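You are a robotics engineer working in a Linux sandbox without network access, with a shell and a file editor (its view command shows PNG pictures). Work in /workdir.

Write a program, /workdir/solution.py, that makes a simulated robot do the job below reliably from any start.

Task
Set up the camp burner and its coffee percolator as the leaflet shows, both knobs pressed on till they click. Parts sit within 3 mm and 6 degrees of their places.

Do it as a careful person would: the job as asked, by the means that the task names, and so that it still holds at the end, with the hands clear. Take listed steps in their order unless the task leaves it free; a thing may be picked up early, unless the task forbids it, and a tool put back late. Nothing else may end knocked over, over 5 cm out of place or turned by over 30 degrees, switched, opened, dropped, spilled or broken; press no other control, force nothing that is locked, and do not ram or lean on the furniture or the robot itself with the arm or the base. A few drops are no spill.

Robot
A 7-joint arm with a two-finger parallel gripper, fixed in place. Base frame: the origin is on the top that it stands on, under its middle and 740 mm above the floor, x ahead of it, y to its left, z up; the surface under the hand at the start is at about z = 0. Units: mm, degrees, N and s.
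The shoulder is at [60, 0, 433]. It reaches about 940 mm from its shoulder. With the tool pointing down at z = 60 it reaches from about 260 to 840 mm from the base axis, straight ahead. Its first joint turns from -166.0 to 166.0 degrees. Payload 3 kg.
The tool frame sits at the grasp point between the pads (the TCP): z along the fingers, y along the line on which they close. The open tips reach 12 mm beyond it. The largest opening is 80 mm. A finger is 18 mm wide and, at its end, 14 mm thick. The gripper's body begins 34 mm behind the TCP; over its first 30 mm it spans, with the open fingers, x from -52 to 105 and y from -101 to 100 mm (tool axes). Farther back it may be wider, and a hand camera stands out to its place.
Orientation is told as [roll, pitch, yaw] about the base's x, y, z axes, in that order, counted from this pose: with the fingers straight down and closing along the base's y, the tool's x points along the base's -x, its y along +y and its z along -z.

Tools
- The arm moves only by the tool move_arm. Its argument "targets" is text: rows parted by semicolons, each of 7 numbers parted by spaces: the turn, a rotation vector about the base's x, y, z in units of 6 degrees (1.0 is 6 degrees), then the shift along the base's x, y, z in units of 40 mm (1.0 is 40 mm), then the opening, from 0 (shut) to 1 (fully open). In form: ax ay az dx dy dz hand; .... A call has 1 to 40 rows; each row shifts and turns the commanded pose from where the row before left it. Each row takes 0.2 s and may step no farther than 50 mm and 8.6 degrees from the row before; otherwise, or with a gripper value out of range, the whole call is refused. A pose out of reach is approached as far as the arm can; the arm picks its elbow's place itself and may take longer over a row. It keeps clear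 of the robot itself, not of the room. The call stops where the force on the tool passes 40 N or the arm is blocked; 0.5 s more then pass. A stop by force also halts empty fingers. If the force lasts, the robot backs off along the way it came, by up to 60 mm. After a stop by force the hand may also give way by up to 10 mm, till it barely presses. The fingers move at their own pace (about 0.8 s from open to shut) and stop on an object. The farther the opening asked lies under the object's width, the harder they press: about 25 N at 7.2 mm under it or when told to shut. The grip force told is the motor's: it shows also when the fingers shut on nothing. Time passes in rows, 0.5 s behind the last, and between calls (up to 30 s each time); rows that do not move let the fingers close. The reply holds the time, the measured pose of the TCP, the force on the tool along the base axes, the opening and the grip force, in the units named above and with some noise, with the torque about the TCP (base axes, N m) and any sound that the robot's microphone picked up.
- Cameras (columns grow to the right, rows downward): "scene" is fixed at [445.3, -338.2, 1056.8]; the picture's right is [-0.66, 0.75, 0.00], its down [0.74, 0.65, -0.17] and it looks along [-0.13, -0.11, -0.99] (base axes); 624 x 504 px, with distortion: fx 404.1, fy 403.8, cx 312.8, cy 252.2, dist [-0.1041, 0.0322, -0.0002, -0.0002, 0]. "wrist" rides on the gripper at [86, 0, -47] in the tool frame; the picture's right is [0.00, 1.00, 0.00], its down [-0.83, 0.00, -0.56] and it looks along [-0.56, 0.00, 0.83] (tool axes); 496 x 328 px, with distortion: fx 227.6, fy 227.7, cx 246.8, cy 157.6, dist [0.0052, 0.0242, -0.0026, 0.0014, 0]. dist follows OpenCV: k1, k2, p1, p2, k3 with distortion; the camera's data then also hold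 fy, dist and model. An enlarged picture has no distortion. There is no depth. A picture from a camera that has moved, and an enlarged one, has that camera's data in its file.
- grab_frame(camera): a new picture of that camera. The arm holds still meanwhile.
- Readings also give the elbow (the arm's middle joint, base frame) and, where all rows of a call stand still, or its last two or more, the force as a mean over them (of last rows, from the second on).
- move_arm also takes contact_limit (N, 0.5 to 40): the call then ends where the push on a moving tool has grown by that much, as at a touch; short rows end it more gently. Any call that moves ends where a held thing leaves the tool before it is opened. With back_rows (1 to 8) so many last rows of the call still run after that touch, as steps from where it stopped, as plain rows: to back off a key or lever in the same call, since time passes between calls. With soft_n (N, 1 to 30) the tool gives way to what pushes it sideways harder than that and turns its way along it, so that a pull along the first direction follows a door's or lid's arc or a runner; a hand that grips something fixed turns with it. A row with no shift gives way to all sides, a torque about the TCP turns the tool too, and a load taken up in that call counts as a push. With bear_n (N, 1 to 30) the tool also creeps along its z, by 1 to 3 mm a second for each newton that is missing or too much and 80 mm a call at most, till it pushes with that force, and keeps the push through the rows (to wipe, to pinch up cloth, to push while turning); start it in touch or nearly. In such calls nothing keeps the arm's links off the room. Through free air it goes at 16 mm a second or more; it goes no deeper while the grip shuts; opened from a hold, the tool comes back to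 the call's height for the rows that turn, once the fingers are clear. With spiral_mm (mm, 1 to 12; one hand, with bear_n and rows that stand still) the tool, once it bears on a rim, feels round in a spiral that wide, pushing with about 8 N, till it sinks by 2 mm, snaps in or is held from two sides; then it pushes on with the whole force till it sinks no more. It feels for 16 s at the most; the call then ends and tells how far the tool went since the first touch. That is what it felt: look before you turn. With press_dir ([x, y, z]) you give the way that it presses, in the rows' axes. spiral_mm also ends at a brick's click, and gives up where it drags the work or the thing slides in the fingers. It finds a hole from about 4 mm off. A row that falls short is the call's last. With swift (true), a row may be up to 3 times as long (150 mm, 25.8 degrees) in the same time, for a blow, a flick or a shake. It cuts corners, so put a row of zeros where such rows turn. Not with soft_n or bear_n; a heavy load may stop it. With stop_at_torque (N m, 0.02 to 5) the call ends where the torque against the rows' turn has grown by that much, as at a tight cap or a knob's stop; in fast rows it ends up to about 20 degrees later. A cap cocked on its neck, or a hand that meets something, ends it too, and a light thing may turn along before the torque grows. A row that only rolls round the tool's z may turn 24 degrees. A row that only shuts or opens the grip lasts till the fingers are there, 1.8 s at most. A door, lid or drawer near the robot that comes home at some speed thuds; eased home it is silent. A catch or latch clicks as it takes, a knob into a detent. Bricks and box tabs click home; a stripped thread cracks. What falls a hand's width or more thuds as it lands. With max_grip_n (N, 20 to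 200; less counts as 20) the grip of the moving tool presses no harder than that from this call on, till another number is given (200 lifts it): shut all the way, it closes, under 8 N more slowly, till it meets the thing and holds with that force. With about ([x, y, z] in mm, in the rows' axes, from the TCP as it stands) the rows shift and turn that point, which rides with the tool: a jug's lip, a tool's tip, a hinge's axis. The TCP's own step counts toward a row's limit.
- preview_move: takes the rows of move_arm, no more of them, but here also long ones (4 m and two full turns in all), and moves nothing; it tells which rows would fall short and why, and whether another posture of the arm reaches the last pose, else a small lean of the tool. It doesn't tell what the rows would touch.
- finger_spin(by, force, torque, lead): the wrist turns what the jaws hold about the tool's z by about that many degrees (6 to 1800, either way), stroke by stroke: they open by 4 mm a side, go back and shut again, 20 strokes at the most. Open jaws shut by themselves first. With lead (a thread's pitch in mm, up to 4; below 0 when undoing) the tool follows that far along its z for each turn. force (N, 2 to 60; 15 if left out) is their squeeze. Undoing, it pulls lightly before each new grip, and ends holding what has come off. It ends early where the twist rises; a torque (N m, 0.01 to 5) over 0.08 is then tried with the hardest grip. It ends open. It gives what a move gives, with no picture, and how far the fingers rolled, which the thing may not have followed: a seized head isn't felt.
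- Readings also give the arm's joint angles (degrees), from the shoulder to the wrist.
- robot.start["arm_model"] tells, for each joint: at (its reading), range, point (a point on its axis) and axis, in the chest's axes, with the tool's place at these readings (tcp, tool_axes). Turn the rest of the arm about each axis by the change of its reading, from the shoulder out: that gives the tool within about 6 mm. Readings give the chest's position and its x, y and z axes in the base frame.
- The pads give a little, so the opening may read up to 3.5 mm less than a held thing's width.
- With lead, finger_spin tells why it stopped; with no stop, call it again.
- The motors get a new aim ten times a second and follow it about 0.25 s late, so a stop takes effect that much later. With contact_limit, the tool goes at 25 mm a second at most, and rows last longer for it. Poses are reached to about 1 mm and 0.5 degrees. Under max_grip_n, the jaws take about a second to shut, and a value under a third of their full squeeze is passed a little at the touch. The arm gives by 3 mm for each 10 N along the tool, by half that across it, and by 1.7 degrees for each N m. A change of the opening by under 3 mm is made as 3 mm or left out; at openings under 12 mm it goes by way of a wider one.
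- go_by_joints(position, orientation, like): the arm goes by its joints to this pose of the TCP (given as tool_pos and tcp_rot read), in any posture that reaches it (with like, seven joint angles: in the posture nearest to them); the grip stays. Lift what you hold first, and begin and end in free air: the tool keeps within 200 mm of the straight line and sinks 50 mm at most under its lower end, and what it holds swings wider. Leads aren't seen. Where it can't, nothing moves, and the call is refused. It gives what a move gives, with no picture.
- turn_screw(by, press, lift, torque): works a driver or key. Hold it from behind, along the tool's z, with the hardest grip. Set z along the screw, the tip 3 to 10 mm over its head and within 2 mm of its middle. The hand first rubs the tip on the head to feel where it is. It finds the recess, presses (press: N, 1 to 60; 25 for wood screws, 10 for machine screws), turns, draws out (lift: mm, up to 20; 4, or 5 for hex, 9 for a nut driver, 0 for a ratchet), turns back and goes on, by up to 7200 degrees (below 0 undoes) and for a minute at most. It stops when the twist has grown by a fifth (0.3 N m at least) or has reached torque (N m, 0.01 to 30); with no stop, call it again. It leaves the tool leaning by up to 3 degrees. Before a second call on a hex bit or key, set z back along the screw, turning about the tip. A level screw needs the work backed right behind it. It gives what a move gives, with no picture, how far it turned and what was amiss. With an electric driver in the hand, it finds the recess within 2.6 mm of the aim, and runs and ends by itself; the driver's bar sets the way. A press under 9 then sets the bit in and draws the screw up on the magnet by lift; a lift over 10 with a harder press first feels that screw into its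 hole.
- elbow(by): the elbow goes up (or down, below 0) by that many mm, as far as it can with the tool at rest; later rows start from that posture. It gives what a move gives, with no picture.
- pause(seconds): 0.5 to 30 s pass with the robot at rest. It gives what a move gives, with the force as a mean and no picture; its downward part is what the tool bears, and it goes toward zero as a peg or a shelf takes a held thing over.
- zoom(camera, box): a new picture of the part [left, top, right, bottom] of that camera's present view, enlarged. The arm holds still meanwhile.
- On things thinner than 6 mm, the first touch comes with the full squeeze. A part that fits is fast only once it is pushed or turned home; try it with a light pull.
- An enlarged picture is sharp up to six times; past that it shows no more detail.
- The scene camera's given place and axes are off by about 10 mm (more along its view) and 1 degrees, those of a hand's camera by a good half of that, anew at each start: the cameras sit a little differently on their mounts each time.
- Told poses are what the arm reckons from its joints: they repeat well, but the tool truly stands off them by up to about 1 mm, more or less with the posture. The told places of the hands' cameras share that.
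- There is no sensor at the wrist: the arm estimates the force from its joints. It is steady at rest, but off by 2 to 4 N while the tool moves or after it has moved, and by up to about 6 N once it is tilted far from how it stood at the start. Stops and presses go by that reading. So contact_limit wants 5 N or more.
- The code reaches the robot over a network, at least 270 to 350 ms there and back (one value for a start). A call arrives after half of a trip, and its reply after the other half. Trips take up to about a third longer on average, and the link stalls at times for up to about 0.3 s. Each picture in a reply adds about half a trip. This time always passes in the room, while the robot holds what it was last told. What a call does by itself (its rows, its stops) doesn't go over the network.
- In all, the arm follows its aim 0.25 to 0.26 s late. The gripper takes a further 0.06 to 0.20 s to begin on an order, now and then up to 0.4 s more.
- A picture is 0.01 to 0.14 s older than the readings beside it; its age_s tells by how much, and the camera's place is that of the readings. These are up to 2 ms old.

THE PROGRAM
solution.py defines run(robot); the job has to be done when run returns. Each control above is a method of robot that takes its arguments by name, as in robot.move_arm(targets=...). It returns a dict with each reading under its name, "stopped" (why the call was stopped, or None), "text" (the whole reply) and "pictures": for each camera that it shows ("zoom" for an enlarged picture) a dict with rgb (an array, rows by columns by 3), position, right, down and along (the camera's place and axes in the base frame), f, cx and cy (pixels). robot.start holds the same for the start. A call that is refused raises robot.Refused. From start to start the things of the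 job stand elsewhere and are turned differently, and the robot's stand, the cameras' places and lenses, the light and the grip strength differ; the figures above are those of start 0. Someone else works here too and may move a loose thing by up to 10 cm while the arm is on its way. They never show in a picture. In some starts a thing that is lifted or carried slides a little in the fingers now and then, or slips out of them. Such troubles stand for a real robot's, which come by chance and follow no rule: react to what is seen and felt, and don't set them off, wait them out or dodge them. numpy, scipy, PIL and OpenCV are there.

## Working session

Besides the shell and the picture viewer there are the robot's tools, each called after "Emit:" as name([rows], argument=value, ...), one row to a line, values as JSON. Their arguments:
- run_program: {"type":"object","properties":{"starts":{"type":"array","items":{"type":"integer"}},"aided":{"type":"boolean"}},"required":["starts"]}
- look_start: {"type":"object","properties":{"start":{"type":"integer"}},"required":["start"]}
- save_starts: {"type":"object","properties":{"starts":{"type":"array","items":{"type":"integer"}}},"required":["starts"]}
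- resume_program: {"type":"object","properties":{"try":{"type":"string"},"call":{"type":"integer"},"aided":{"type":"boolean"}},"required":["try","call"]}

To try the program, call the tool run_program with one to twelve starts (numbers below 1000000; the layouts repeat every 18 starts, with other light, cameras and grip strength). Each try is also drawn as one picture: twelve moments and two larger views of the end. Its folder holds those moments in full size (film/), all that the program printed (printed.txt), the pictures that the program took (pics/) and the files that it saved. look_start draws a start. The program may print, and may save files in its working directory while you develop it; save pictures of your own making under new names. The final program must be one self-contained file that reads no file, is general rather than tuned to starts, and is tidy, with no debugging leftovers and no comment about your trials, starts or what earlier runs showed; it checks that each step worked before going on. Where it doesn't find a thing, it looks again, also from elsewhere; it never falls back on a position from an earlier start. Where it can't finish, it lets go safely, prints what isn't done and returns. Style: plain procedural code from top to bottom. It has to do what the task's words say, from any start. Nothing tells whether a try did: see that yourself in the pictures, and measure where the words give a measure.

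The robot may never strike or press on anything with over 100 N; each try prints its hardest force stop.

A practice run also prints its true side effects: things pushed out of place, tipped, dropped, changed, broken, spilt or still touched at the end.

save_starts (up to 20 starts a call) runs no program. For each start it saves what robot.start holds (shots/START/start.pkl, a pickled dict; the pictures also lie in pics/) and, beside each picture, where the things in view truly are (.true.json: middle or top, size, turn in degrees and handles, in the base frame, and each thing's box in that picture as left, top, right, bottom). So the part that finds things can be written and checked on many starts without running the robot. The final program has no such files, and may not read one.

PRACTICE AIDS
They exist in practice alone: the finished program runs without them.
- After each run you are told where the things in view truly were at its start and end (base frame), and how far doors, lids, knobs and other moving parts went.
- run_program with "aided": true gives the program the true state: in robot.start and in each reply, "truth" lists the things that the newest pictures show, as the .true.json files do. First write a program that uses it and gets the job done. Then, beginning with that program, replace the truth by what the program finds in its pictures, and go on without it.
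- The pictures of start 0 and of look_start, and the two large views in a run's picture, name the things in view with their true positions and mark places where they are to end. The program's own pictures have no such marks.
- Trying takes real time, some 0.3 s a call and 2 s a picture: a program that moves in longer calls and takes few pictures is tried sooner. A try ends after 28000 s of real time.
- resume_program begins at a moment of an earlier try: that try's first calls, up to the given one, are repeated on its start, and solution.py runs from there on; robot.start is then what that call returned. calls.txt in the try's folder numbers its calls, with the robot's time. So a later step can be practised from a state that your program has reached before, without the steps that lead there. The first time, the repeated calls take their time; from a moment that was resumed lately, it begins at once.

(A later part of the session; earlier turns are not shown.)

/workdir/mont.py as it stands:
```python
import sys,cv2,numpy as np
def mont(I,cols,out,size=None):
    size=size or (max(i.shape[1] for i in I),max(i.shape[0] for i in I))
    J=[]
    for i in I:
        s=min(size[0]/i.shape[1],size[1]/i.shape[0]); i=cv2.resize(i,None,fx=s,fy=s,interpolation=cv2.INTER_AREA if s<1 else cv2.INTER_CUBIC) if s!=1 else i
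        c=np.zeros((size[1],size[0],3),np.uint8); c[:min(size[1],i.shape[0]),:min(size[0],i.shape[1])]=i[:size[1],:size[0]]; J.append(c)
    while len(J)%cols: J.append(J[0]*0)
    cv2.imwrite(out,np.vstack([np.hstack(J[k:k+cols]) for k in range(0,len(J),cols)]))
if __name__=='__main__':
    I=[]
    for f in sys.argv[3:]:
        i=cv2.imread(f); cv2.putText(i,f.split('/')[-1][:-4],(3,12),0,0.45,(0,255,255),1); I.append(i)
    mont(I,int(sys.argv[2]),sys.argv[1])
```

```bash
cd /workdir; for s in 11 16; do echo "== $s"; grep -E "TOPPLE|RESULT|hold|put down|located|PUSH|sunk|down \[|shut|in hand|blocker|check|passed|FAILED|LOST|None" runs/039_start$s/log.txt | awk '{$2="";print}' | sed 's/  */ /g' | cut -c1-150 | sed -n '3,34p'; done
```

```text
== 11
106.7 c49 p25 shut 3.9
114.5 c52 p25 TOPPLE support 1 -15 [ 5. -585. 80.]
199.3 c69 p32 located support 1 0.00 [ 39. -605. 22.] err [ 53.7 0.5 -15.6] tilt 90/90 yaw 4 WRONG
242.1 c78 p35 located support 1 0.31 [ 10. -595. 35.] err [ 4. 9.4 18.5] tilt 171/90 yaw -92 WRONG
339.9 c93 p42 located support 1 0.00 [ 58. -434. 33.] err [ 65. 163.9 -15.3] tilt 99/90 yaw 166 WRONG
446.0 c108 p49 located support 1 0.80 [ 8. -622. 21.] err [-0.2 1.1 -1. ] tilt 90/90 yaw 180
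493.9 c121 p57 PUSH support 1 [-0.3 1. 0. ] 14
599.0 c144 p64 located support 1 0.82 [ -11. -595. 6.] err [ 0.4 0.5 -0.1] tilt 90/90 yaw -1
631.6 c151 p68 PUSH support 1 [0. 1. 0.] 3
735.4 c173 p75 located support 1 0.81 [ -11. -575. 8.] err [ 0.2 0.8 -0. ] tilt 90/90 yaw -0
770.8 c180 p79 PUSH support 1 [0. 1. 0.] 1
873.9 c202 p86 located support 1 0.86 [ -9. -554. 5.] err [ 0.3 0.2 -0. ] tilt 90/90 yaw -0
907.3 c209 p90 RESULT support 1 False
== 16
987.2 c310 p187 located burner cap 0.10 [ 241. -657. 31.] err [ 70.8 137.7 13.2] tilt 53/0 WRONG
1123.5 c346 p209 located lid knob 0.19 [ 220. -597. 23.] err [ 0.7 -0.7 1.3] tilt 0/0
1242.3 c371 p225 < move_arm [-267.8, -235.8, 277.2] [0.3, -0.8, -0.8] 79.9 row 23: the force on the tool passed its limit at 40 N (the readings are fr
1243.8 c372 p225 < move_arm [-273.7, -231.3, 276.8] [-2.1, -0.1, -2.5] 79.9 row 3: the force on the tool passed its limit at 63 N (the readings are fr
1245.3 c373 p225 < move_arm [-277.3, -227.7, 274.5] [0.2, -0.5, -0.9] 79.9 row 4: the force on the tool passed its limit at 43 N (the readings are fro
1247.1 c374 p225 < move_arm [-271.7, -230.9, 274.0] [-0.8, 0.0, -1.8] 79.9 row 5: the force on the tool passed its limit at 44 N (the readings are fro
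1248.8 c375 p225 < move_arm [-268.2, -233.6, 273.5] [-1.9, 0.6, -1.4] 79.9 row 5: the force on the tool passed its limit at 42 N (the readings are fro
1250.9 c376 p225 < move_arm [-262.9, -230.5, 275.5] [-1.1, -0.7, -2.5] 79.9 row 6: the force on the tool passed its limit at 40 N (the readings are fr
1252.4 c377 p225 < move_arm [-264.7, -228.2, 275.0] [-0.1, -0.7, -1.6] 79.9 row 3: the force on the tool passed its limit at 44 N (the readings are fr
1253.8 c378 p225 < move_arm [-265.1, -223.9, 273.3] [0.3, -0.3, -2.0] 79.9 row 3: the force on the tool passed its limit at 58 N (the readings are fro
1255.2 c379 p225 < move_arm [-269.4, -219.3, 272.6] [-1.0, -1.1, -1.4] 79.9 row 3: the force on the tool passed its limit at 48 N (the readings are fr
1255.2 c379 p225 located burner cap 0.00 [-346. -125. 30.] err [-159. 788. -8.] tilt 0/0 WRONG
1256.8 c380 p225 < move_arm [-272.3, -231.1, 279.2] [-1.7, -0.2, -1.4] 79.9 row 4: the force on the tool passed its limit at 40 N (the readings are fr
1258.4 c381 p225 < move_arm [-275.9, -250.3, 287.3] [-0.4, -0.8, -2.0] 79.9 row 4: the force on the tool passed its limit at 42 N (the readings are fr
1260.1 c382 p225 < move_arm [-281.5, -266.9, 296.5] [0.3, -0.2, -0.3] 79.9 row 4: the force on the tool passed its limit at 59 N (the readings are fro
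1260.1 c382 p225 NOT TOPPLED support 1
1307.1 c397 p232 located burner cap 0.09 [ 160. -786. 16.] err [ 0.6 -0.2 1.2] tilt 1/0
1335.2 c406 p235 located lid knob 0.00 [ 127. -486. 0.] err [-109.6 103.4 -37.5] tilt 0/0 WRONG
1380.5 c421 p242 located burner cap 0.08 [ 234. -646. 30.] err [ 66.4 140.5 7.7] tilt 57/0 WRONG
1408.5 c430 p245 located burner cap 0.00 [ 127. -486. 0.] err [-50.6 283.4 -32.5] tilt 0/0 WRONG
1786.4 c523 p296 located burner cap 0.08 [ 255. -647. 31.] err [ 79.9 141.4 9.7] tilt 53/0 WRONG
1871.4 c544 p307 located burner cap 0.13 [ 161. -788. 15.] err [ 0.4 -0.4 1.4] tilt 1/0
2044.2 c581 p331 < move_arm [-265.9, -232.4, 274.8] [2.3, 0.2, -0.7] 79.9 row 23: the force on the tool passed its limit at 52 N (the readings are fro
2045.6 c582 p331 < move_arm [-270.2, -228.5, 269.8] [1.6, 0.2, -2.0] 79.9 row 3: the force on the tool passed its limit at 49 N (the readings are from
2047.2 c583 p331 < move_arm [-276.9, -222.6, 262.7] [1.1, -0.4, -2.1] 79.9 row 4: the force on the tool passed its limit at 49 N (the readings are fro
2048.6 c584 p331 < move_arm [-278.5, -224.7, 261.6] [-0.3, 0.4, -1.3] 79.9 row 3: the force on the tool passed its limit at 40 N (the readings are fro
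2050.0 c585 p331 < move_arm [-280.5, -227.8, 259.3] [-0.7, 1.0, -1.4] 79.9 row 3: the force on the tool passed its limit at 42 N (the readings are fro
2052.0 c586 p331 < move_arm [-271.3, -228.6, 257.9] [-0.7, 0.9, -2.3] 79.9 row 6: the force on the tool passed its limit at 45 N (the readings are fro
2053.5 c587 p331 < move_arm [-273.1, -226.9, 256.9] [-0.1, 0.7, -1.6] 79.9 row 3: the force on the tool passed its limit at 53 N (the readings are fro
2055.0 c588 p331 < move_arm [-275.9, -223.2, 255.3] [-0.5, 0.5, -2.0] 79.9 row 3: the force on the tool passed its limit at 58 N (the readings are fro
2056.5 c589 p331 < move_arm [-276.5, -221.4, 254.1] [0.5, 0.9, -2.5] 79.9 row 4: the force on the tool passed its limit at 57 N (the readings are from
2056.5 c589 p331 located burner cap 0.00 [-345. -121. 31.] err [-159. 788. -8.] tilt 0/0 WRONG
```

```bash
cd /workdir; grep -E "mount|leaflet|seen|zoom for (burner cap|lid knob)" runs/039_start16/log.txt | awk '{$2="";print}' | sed 's/  */ /g' | cut -c1-110 | head -44; cat tmp/pic.py
```

```text
35.5 c18 p7 mount [-2.73 4. -2.13 -0.06 0.71 0.08] misfit 0.5
35.5 c18 p7 leaflet 0.19
47.6 c22 p9 seen pot 0.76 err [ 1.6 -0.6 -1.1] tilt 0/0 yaw -0
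47.6 c23 p10 seen lid 0.89 err [ 1.8 0.2 -0.2] tilt 0/0
47.6 c24 p11 seen basket 0.89 err [ 1.1 0.1 -0.2] tilt 0/0
47.6 c25 p12 seen spreader plate 0.84 err [1.2 0.3 0.4] tilt 0/0
47.6 c26 p13 seen pump stem 0.22 err [355.8 640.1 -4. ] tilt 0/16 WRONG
47.6 c27 p14 seen pump stem 0.23 err [-98.5 527.5 -4. ] tilt 0/16 WRONG
72.1 c31 p16 seen gas knob 0.83 err [ 1.4 0.5 -0.1] tilt 0/0
72.1 c32 p17 seen burner head 0.86 err [ 0.9 0.4 -0.1] tilt 0/0
72.1 c33 p18 seen pump stem 0.60 err [ 0.5 -0.7 -0.9] tilt 16/16
72.1 c33 p18 zoom for burner cap 0.54
72.1 c34 p19 seen burner cap 0.20 err [ 29. -168.4 -2.7] tilt 14/0 WRONG
72.1 c34 p19 zoom for burner cap 0.42
72.1 c35 p20 seen burner cap 0.29 err [ 59.3 -180.5 -2.8] tilt 15/0 WRONG
92.5 c41 p22 zoom for burner cap 0.48
92.5 c42 p23 seen burner cap 0.10 err [-63.2 386.1 -8. ] tilt 0/0 WRONG
103.4 c45 p24 zoom for burner cap 0.51
103.4 c46 p25 seen burner cap 0.18 err [ 53.1 -129.4 0. ] tilt 0/0 WRONG
103.4 c46 p25 zoom for burner cap 0.45
103.4 c47 p26 seen burner cap 0.14 err [ 49.8 -123.8 0. ] tilt 0/0 WRONG
113.5 c50 p27 zoom for burner cap 0.52
113.5 c51 p28 seen burner cap 0.15 err [-41.4 219.9 -8. ] tilt 0/0 WRONG
121.3 c54 p29 zoom for burner cap 0.98
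121.3 c55 p30 zoom for burner cap 0.43
121.3 c56 p31 seen burner cap 0.12 err [ 43.5 -138.7 0. ] tilt 0/0 WRONG
121.3 c56 p31 zoom for burner cap 0.42
121.3 c57 p32 seen burner cap 0.16 err [ 61. -147.7 -0. ] tilt 0/0 WRONG
142.0 c63 p34 zoom for burner cap 0.94
142.0 c64 p35 seen burner cap 0.04 err [-24.9 -13.1 -0. ] tilt 0/0 WRONG
153.9 c67 p36 zoom for burner cap 0.32
153.9 c68 p37 seen burner cap 0.15 err [-73.6 368.2 -8. ] tilt 0/0 WRONG
163.1 c72 p39 seen full rack 0.45 err [-9.3 -5.8 -0.1] tilt 0/0 yaw 7 WRONG
163.1 c72 p39 zoom for burner cap 0.81
163.1 c73 p40 zoom for burner cap 0.48
163.1 c74 p41 seen burner cap 0.28 err [ 46.4 -178.5 0. ] tilt 0/0 WRONG
163.1 c74 p41 zoom for burner cap 0.32
163.1 c75 p42 seen burner cap 0.18 err [ 81. 144.5 -3. ] tilt 20/0 WRONG
173.0 c79 p44 seen full rack 0.12 err [39.4 -9.8 -0. ] tilt 0/0 yaw -18 WRONG
181.7 c82 p45 zoom for burner cap 0.40
181.7 c83 p46 zoom for burner cap 0.39
181.7 c84 p47 seen burner cap 0.18 err [-69.4 386.8 -3. ] tilt 21/0 WRONG
192.9 c87 p48 zoom for burner cap 0.56
192.9 c88 p49 seen burner cap 0.21 err [ 51.9 -127.1 -2.9] tilt 22/0 WRONG
import sys,glob,os
sys.path.insert(0,'/workdir')
from mont import mont
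run=sys.argv[1]; files=[f for f in sorted(glob.glob(f'/workdir/runs/{run}/pics/*.png'),key=lambda f:int(os.path.basename(f).split('_')[0])) if not os.path.basename(f).startswith('000')]
os.system('python3 /workdir/mont.py /workdir/tmp/m.png %s %s'%(sys.argv[2],' '.join(files[int(n)-1] for n in sys.argv[3:])))
```

```bash
cd /workdir && python3 tmp/pic.py 039_start16 3 1 3 8 187 209 232
```

```text
(no output)
```

View /workdir/tmp/m.png

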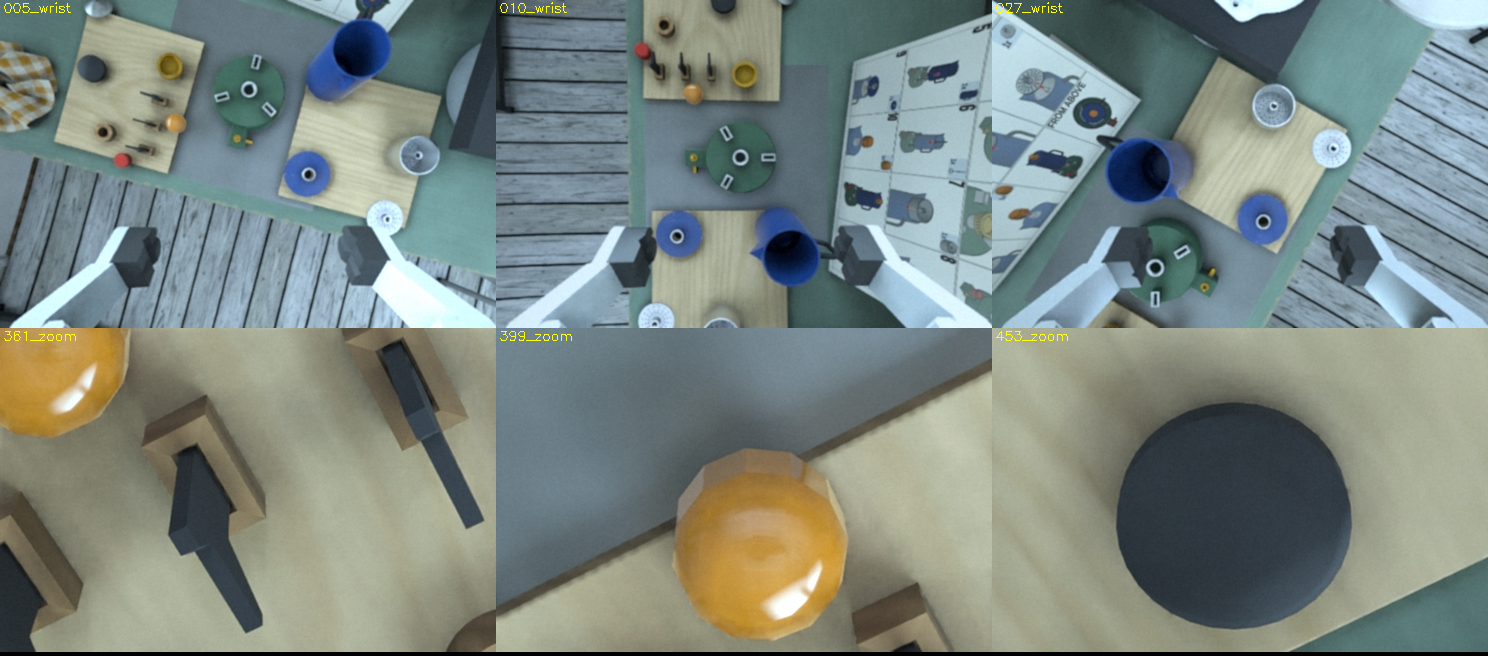

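```bash
cd /workdir && ls && wc -l src/*
```

```text
build.py
dev
lg
mont.py
pics
resume.py
runs
shots
solution.py
src
start0
tmp
tools_sum.py
   95 src/a_geometry.py
  210 src/b_models.py
  276 src/c_arm.py
  416 src/d_vision.py
  241 src/e_find.py
  653 src/f_job.py
 1891 total
```

```bash
cd /workdir && cat src/a_geometry.py src/b_models.py
```

```text
"""Sets up the camp burner and its percolator.

Every thing is found by matching the edges of its shape in the hand camera's pictures.
Poses are 4 x 4 matrices in mm; a part's frame has its origin in the middle of its foot.
"""
from itertools import chain
from types import SimpleNamespace

import cv2
import numpy as np
from scipy.optimize import least_squares
from scipy.spatial import Delaunay, cKDTree
from scipy.spatial.transform import Rotation

S = SimpleNamespace()


# ---------------------------------------------------------------- geometry

def turn(x=0.0, y=0.0, z=0.0):
    pose = np.eye(4)
    pose[:3, :3] = Rotation.from_rotvec(np.radians([x, y, z])).as_matrix()
    return pose


def shift(x=0.0, y=0.0, z=0.0):
    pose = np.eye(4)
    pose[:3, 3] = x, y, z
    return pose


def shifted(poses, steps):
    """A stack of poses, each shifted by the step or by its own one."""
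    result = poses.copy()
    result[:, :3, 3] += steps
    return result


def apply(pose, points):
    return np.asarray(points) @ pose[:3, :3].T + pose[:3, 3]


def unit(vectors):
    return vectors / np.maximum(np.linalg.norm(vectors, axis=-1, keepdims=True), 1e-9)


def moved(pose, step):
    """The pose shifted by step[:3] and turned about its own origin by step[3:] (degrees)."""
    result = turn(*step[3:]) @ pose
    result[:3, 3] = pose[:3, 3] + step[:3]
    return result


def difference(start, end):
    """The step for which moved(start, step) is end; also for stacks of poses."""
    spin = Rotation.from_matrix(end[..., :3, :3] @ np.swapaxes(start[..., :3, :3], -1, -2))
    return np.concatenate([end[..., :3, 3] - start[..., :3, 3], np.degrees(spin.as_rotvec())], -1)


def distance(start, end):
    return np.linalg.norm(end[..., :3, 3] - start[..., :3, 3], axis=-1)


def tilt(pose):
    return np.degrees(np.arccos(np.clip(pose[..., 2, 2], -1, 1)))


def heading(pose):
    return np.degrees(np.arctan2(pose[1, 0] - pose[0, 1], pose[0, 0] + pose[1, 1]))


def upright(pose):
    return shift(*pose[:3, 3]) @ turn(z=heading(pose))


def lattice(xs, ys, zs):
    return np.stack(np.meshgrid(xs, ys, zs, indexing='ij'), -1).reshape(-1, 3).astype(float)


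def spaced(start, end, spacing):
    """Evenly spread points along a segment, without its ends."""
    count = int(np.linalg.norm(end - start) / spacing + 0.63)
    return start + (np.arange(count)[:, None] + 0.5) / max(count, 1) * (end - start)


def circle(radius, height, spacing):
    angles = np.linspace(0, 2 * np.pi, max(8, int(2 * np.pi * radius / spacing)), endpoint=False)
    return np.stack([radius * np.cos(angles), radius * np.sin(angles), np.full(len(angles), height)], 1)


def loop(corners):
    return list(zip(corners, np.roll(corners, -1, 0)))


DOWN = turn(y=180)


# ---------------------------------------------------------------- the shapes of the things

def stencil(polygon):
    """A polygon as a mask of quarter millimetres, shrunk by one of them."""
    low = polygon.min(0) - 1
    mask = np.zeros(np.ceil((polygon.max(0) + 1 - low) * 4).astype(int)[::-1], np.uint8)
    cv2.fillPoly(mask, [np.round((polygon - low) * 64).astype(np.int32)], 1, shift=4)
    return low, cv2.erode(mask, np.ones((3, 3), np.uint8)) > 0


def covers(solid, across, up):
    low, mask = solid['stencil']
    column = np.clip((across - low[0]) * 4 + 0.5, 0, mask.shape[1] - 1).astype(np.int32)
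    row = np.clip((up - low[1]) * 4 + 0.5, 0, mask.shape[0] - 1).astype(np.int32)
    return mask[row, column]


def turned(profile, rims=(), walls=(), frame=np.eye(4)):
    """A round solid from (radius, height) pairs; rims numbers its sharp corners, walls the faces that outline it."""
    profile = np.array(profile, float)
    filled = np.where([True, False] & (profile == 0), -1, profile)
    return dict(form='turned', corners=profile, rims=rims, walls=walls, frame=frame, stencil=stencil(filled))


def slab(polygon, half, frame=np.eye(4), drawn=True):
    """A flat solid from (x, z) corners that reaches half its thickness to either side."""
    polygon = np.array(polygon, float)
    front, back = np.insert(polygon, 1, half, 1), np.insert(polygon, 1, -half, 1)
    segments = loop(front) + loop(back) + list(zip(front, back)) if drawn else []
    return dict(form='slab', corners=polygon, half=half, segments=segments, frame=frame, stencil=stencil(polygon))


def block(x0, x1, half, z0, z1, frame=np.eye(4)):
    return slab([(x0, z0), (x1, z0), (x1, z1), (x0, z1)], half, frame, drawn=False)


def tube(path, radius):
    """Round rods from one (x, z) corner to the next."""
    return [turned([(0, 0), (radius, 0), (radius, np.hypot(*run)), (0, np.hypot(*run))], (), (1,),
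                   shift(x, 0, z) @ turn(y=np.degrees(np.arctan2(*run))))
            for (x, z), run in zip(path, np.diff(path, axis=0))]


def creases(corners, frame=np.eye(4)):
    return dict(form='lines', segments=loop(np.array(corners, float)), frame=frame)


def rectangle(half_x, half_y, height, frame=np.eye(4)):
    return creases(np.array([(-1, -1, 1), (1, -1, 1), (1, 1, 1), (-1, 1, 1)]) * [half_x, half_y, height], frame)


def placed(solids, frames):
    return [dict(solid, frame=frame @ solid['frame']) for frame in frames for solid in solids]


SLOTS = [turn(z=angle) @ shift(x=51) for angle in (90, 210, 330)]
VALVE = shift(y=-90)
SHEET = turn(x=60) @ shift(y=150)
HOLDERS = {'support 1': shift(y=50), 'support 2': shift(), 'support 3': shift(y=-50)}
RING = shift(-85, -40)
SHAPES = {
    'burner': [
        turned([(0, 0), (72, 0), (72, 18), (66, 32), (0, 32)]),
        turned([(14, 32), (14, 48), (10.75, 48), (9.45, 46.5), (9.45, 32)], (1, 2, 3)),
        turned([(0, 24), (7, 24), (7, 26), (2.5, 26), (2.5, 36), (0, 36)], (2,), (3,), VALVE),
        block(-16, 16, 19, 0, 24, shift(y=-89)),
        *[block(-12, 12, 6.5, 32, 48, slot) for slot in SLOTS],
        *[rectangle(*half, 48, slot) for slot in SLOTS for half in ((12, 6.5), (9.85, 3.85))]],
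    'gas knob': [turned([(0, 9), (3.6, 9), (3.6, 0), (14, 0), (14, 14), (12, 16), (0, 16)], (2, 3, 4, 5), (3,))],
    'burner head': [turned([(0, 0), (7.6, 0), (9, 1.4), (9, 13), (24, 16), (24, 26), (18.4, 26), (16.9, 24.3),
                            (16.9, 19), (0, 19)], (1, 4, 5, 6, 7, 8), (2, 4))],
    'burner cap': [turned([(0, 0), (15, 0), (16, 1), (16, 6), (25, 6), (25, 13.7), (22, 16), (0, 16)], (1, 4), (4, 5))],
    'support': [slab([(-8, 0), (8, 0), (8, 54), (3, 54), (-1.5, 44), (-23, 44), (-23, 39), (-8, 30)], 2)],
    'pot': [
        turned([(0, 0), (47.6, 0), (43, 120), (41.2, 120), (40, 118.5), (44.6, 4), (31, 4), (31, 10), (28.2, 10),
                (25.7, 7), (25.7, 4), (0, 4)], (1, 2, 4), (1,)),
        *tube([(43, 104), (70, 104), (78, 95.5), (78, 51.5), (46, 35)], 4.5),
        slab([(-43, 116), (-60, 117), (-45, 92)], 4, drawn=False),
        creases([(-41, 11, 117), (-62.3, 0, 119), (-41, -11, 117)])],
    'pump stem': [turned([(0, 0), (25, 0), (25, 3), (3.5, 13.5), (3.5, 62), (8, 62), (8, 65), (3.5, 65), (3.5, 119),
                          (2.5, 120), (0, 120)], (1, 2, 6, 9), (3, 7))],
    'stem foot': [turned([(0, 0), (25, 0), (25, 3), (0, 15)], (1, 2))],
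    'basket': [turned([(3.9, 0), (35, 0), (35, 38), (32.4, 38), (32.4, 2), (7, 2), (7, 36), (5.2, 36), (3.9, 34.7)],
                      (1, 2, 3, 6, 7), (1, 5))],
    'spreader plate': [turned([(3.9, 0), (35, 0), (35, 2.5), (8.5, 2.5), (8.5, 12), (5.4, 12), (3.9, 10.5)],
                              (1, 2, 3, 4, 5), (3,))],
    'lid': [turned([(9.8, 6), (12.7, 6), (35.6, 6), (35.6, 0), (38, 0), (39, 1), (39, 6), (45, 6), (45, 8.5), (12.9, 10),
                    (12.9, 20.5), (12, 22), (9.8, 22)], (0, 1, 3, 7, 8, 11, 12), (9,))],
    'lid knob': [turned([(0, 12), (13.2, 12), (13.2, 0), (17.6, 0), (17.6, 13), (16, 20), (12, 24), (5, 26), (0, 26)],
                        (2, 3, 4), (3, 4))],
    'holder': [block(-13.2, 13.2, 7.2, 0, 15), rectangle(13.2, 7.2, 15)],
    'stand': [block(-260, 90, 203, 75, 100, shift(y=72))],
    'robot': [turned([(0, 100), (95, 100), (95, 480), (0, 480)]), block(-160, 0, 95, 100, 150)],
    'leaflet': [
        slab([(-150, 0), (150, 0), (0, -130)], 210, SHEET @ turn(z=90), drawn=False),
        rectangle(210, 150, 0, SHEET)],
}
SHAPES['rack'] = [turned([(9.6, 0), (17, 0), (17, 15), (9.6, 15)], (2, 3), (1,), RING),
                  *placed(SHAPES['holder'], HOLDERS.values())]
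SHAPES['knobbed lid'] = SHAPES['lid'] + placed(SHAPES['lid knob'], [shift(z=10)])
SHAPES['full rack'] = SHAPES['rack'] + placed(SHAPES['support'], HOLDERS.values())


def surface(solids, spacing):
    """Points spread over the faces of solids."""
    points = []
    for solid in solids:
        if solid['form'] == 'lines':
            continue
        rim = np.vstack([solid['corners']] + [spaced(a, b, spacing) for a, b in loop(solid['corners'])])
        if solid['form'] == 'turned':
            own = np.vstack([circle(radius, height, spacing) for radius, height in rim])
        else:
            half, low, high = solid['half'], rim.min(0), rim.max(0)
            faces = lattice(np.arange(low[0], high[0], spacing), [-half, half], np.arange(low[1], high[1], spacing))
            own = np.vstack([faces[covers(solid, faces[:, 0], faces[:, 2])]]
                            + [np.insert(rim, 1, y, 1) for y in np.linspace(-half, half, int(2 * half / spacing) + 2)])
        points.append(apply(solid['frame'], own))
    return np.vstack(points)


def outline(solids, eye, spacing):
    """Points and directions of the edges that solids may show to an eye."""
    points, directions = [], []
    for solid in solids:
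        segments, pieces = list(solid.get('segments', [])), []
        if solid['form'] == 'turned':
            x, y, z = own_eye = apply(np.linalg.inv(solid['frame']), eye)
            for index in {wall + end for wall in solid['walls'] for end in (0, 1)} - set(solid['rims']):
                ring = circle(*solid['corners'][index], spacing)
                sight = own_eye - ring
                outward = (sight * unit(ring * [1, 1, 0])).sum(1)
                below, above = (rise * outward - run * sight[:, 2] > 0
                                for run, rise in np.diff(solid['corners'][index - 1:index + 2], axis=0))
                pieces.append((ring[below != above], unit(np.cross([0, 0, 1], ring[below != above]))))
            for index in solid['rims']:
                ring = circle(*solid['corners'][index], spacing)
                pieces.append((ring, unit(np.cross([0, 0, 1], ring))))
            for index in solid['walls']:
                (r0, z0), (r1, z1) = solid['corners'][index:index + 2]
                cosine = (r0 + (r1 - r0) * (z - z0) / (z1 - z0)) / max(np.hypot(x, y), 1e-9)
                for angle in np.arctan2(y, x) + np.array([1, -1]) * np.arccos(cosine) if abs(cosine) < 1 else []:
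                    c, s = np.cos(angle), np.sin(angle)
                    segments.append(np.array([[r0 * c, r0 * s, z0], [r1 * c, r1 * s, z1]]))
        for start, end in segments:
            line = spaced(start, end, spacing)
            pieces.append((line, np.tile(unit(end - start), (len(line), 1))))
        for own, along in pieces:
            points.append(apply(solid['frame'], own))
            directions.append(along @ solid['frame'][:3, :3].T)
    return np.vstack(points), np.vstack(directions)


RAY = np.concatenate([np.arange(0.3, 6, 0.45), np.arange(6, 40, 1.0), np.arange(40, 260, 2.0),
                      np.arange(260, 500, 10.0)]).astype(np.float32)


def hidden(solids, pose, points, eye):
    """Which points the solids, standing at a pose, hide from an eye."""
    rays, lengths = unit(eye - points), np.linalg.norm(eye - points, axis=1, keepdims=True)
    result = np.zeros(len(points), bool)
    for solid in solids:
        if solid['form'] == 'lines':
            continue
        inverse = np.linalg.inv(pose @ solid['frame'])
        starts, ways = apply(inverse, points), rays @ inverse[:3, :3].T
        ahead = np.maximum(-(starts * ways).sum(1, keepdims=True), 0)
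        size = np.hypot(np.linalg.norm(solid['corners'], axis=1).max(), solid.get('half', 0))
        near = np.flatnonzero((np.linalg.norm(starts + ahead * ways, axis=1) < size) & ~result)
        skipped = np.maximum(ahead - size, 0)
        starts, before_eye = starts + skipped * ways, RAY < (lengths - skipped)[near]
        x, y, z = [starts[near, i, None].astype(np.float32) + ways[near, i, None].astype(np.float32) * RAY
                   for i in range(3)]
        if solid['form'] == 'turned':
            result[near] = (covers(solid, np.hypot(x, y), z) & before_eye).any(1)
        else:
            result[near] = (covers(solid, x, z) & (np.abs(y) < solid['half'] - 0.2) & before_eye).any(1)
    return result


def kind(name):
    return name.rstrip(' 0123456789')


LARGE = ('stand', 'robot', 'leaflet')
SKINS = {name: surface(solids, 12 if name in LARGE else 6) for name, solids in SHAPES.items()}
SKINS['full rack'] = SKINS['full rack'][SKINS['full rack'][:, 2] > 17]
CENTRES = {name: (skin.min(0) + skin.max(0)) / 2 * [name == 'support', 0, 1] for name, skin in SKINS.items()}
SIZES = {name: np.linalg.norm(skin - CENTRES[name], axis=1).max() for name, skin in SKINS.items()}
RADII = {name: np.hypot(*skin[skin[:, 2] < skin[:, 2].min() + 25, :2].T).max() for name, skin in SKINS.items()}


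def skin_of(name, pose):
    return apply(pose, SKINS[kind(name)])


def middle_of(name, pose):
    return apply(pose, CENTRES[kind(name)])


def astray(pose):
    """Whether a thing doesn't simply stand on the table or a board."""
    return tilt(pose) > 26 or pose[2, 3] > 14


def solids_of(name, pose):
    """A thing's solids; a support that stands on the board has its holder round it."""
    return SHAPES[kind(name)] + (SHAPES['holder'] if kind(name) == 'support' and not astray(pose) else [])
```

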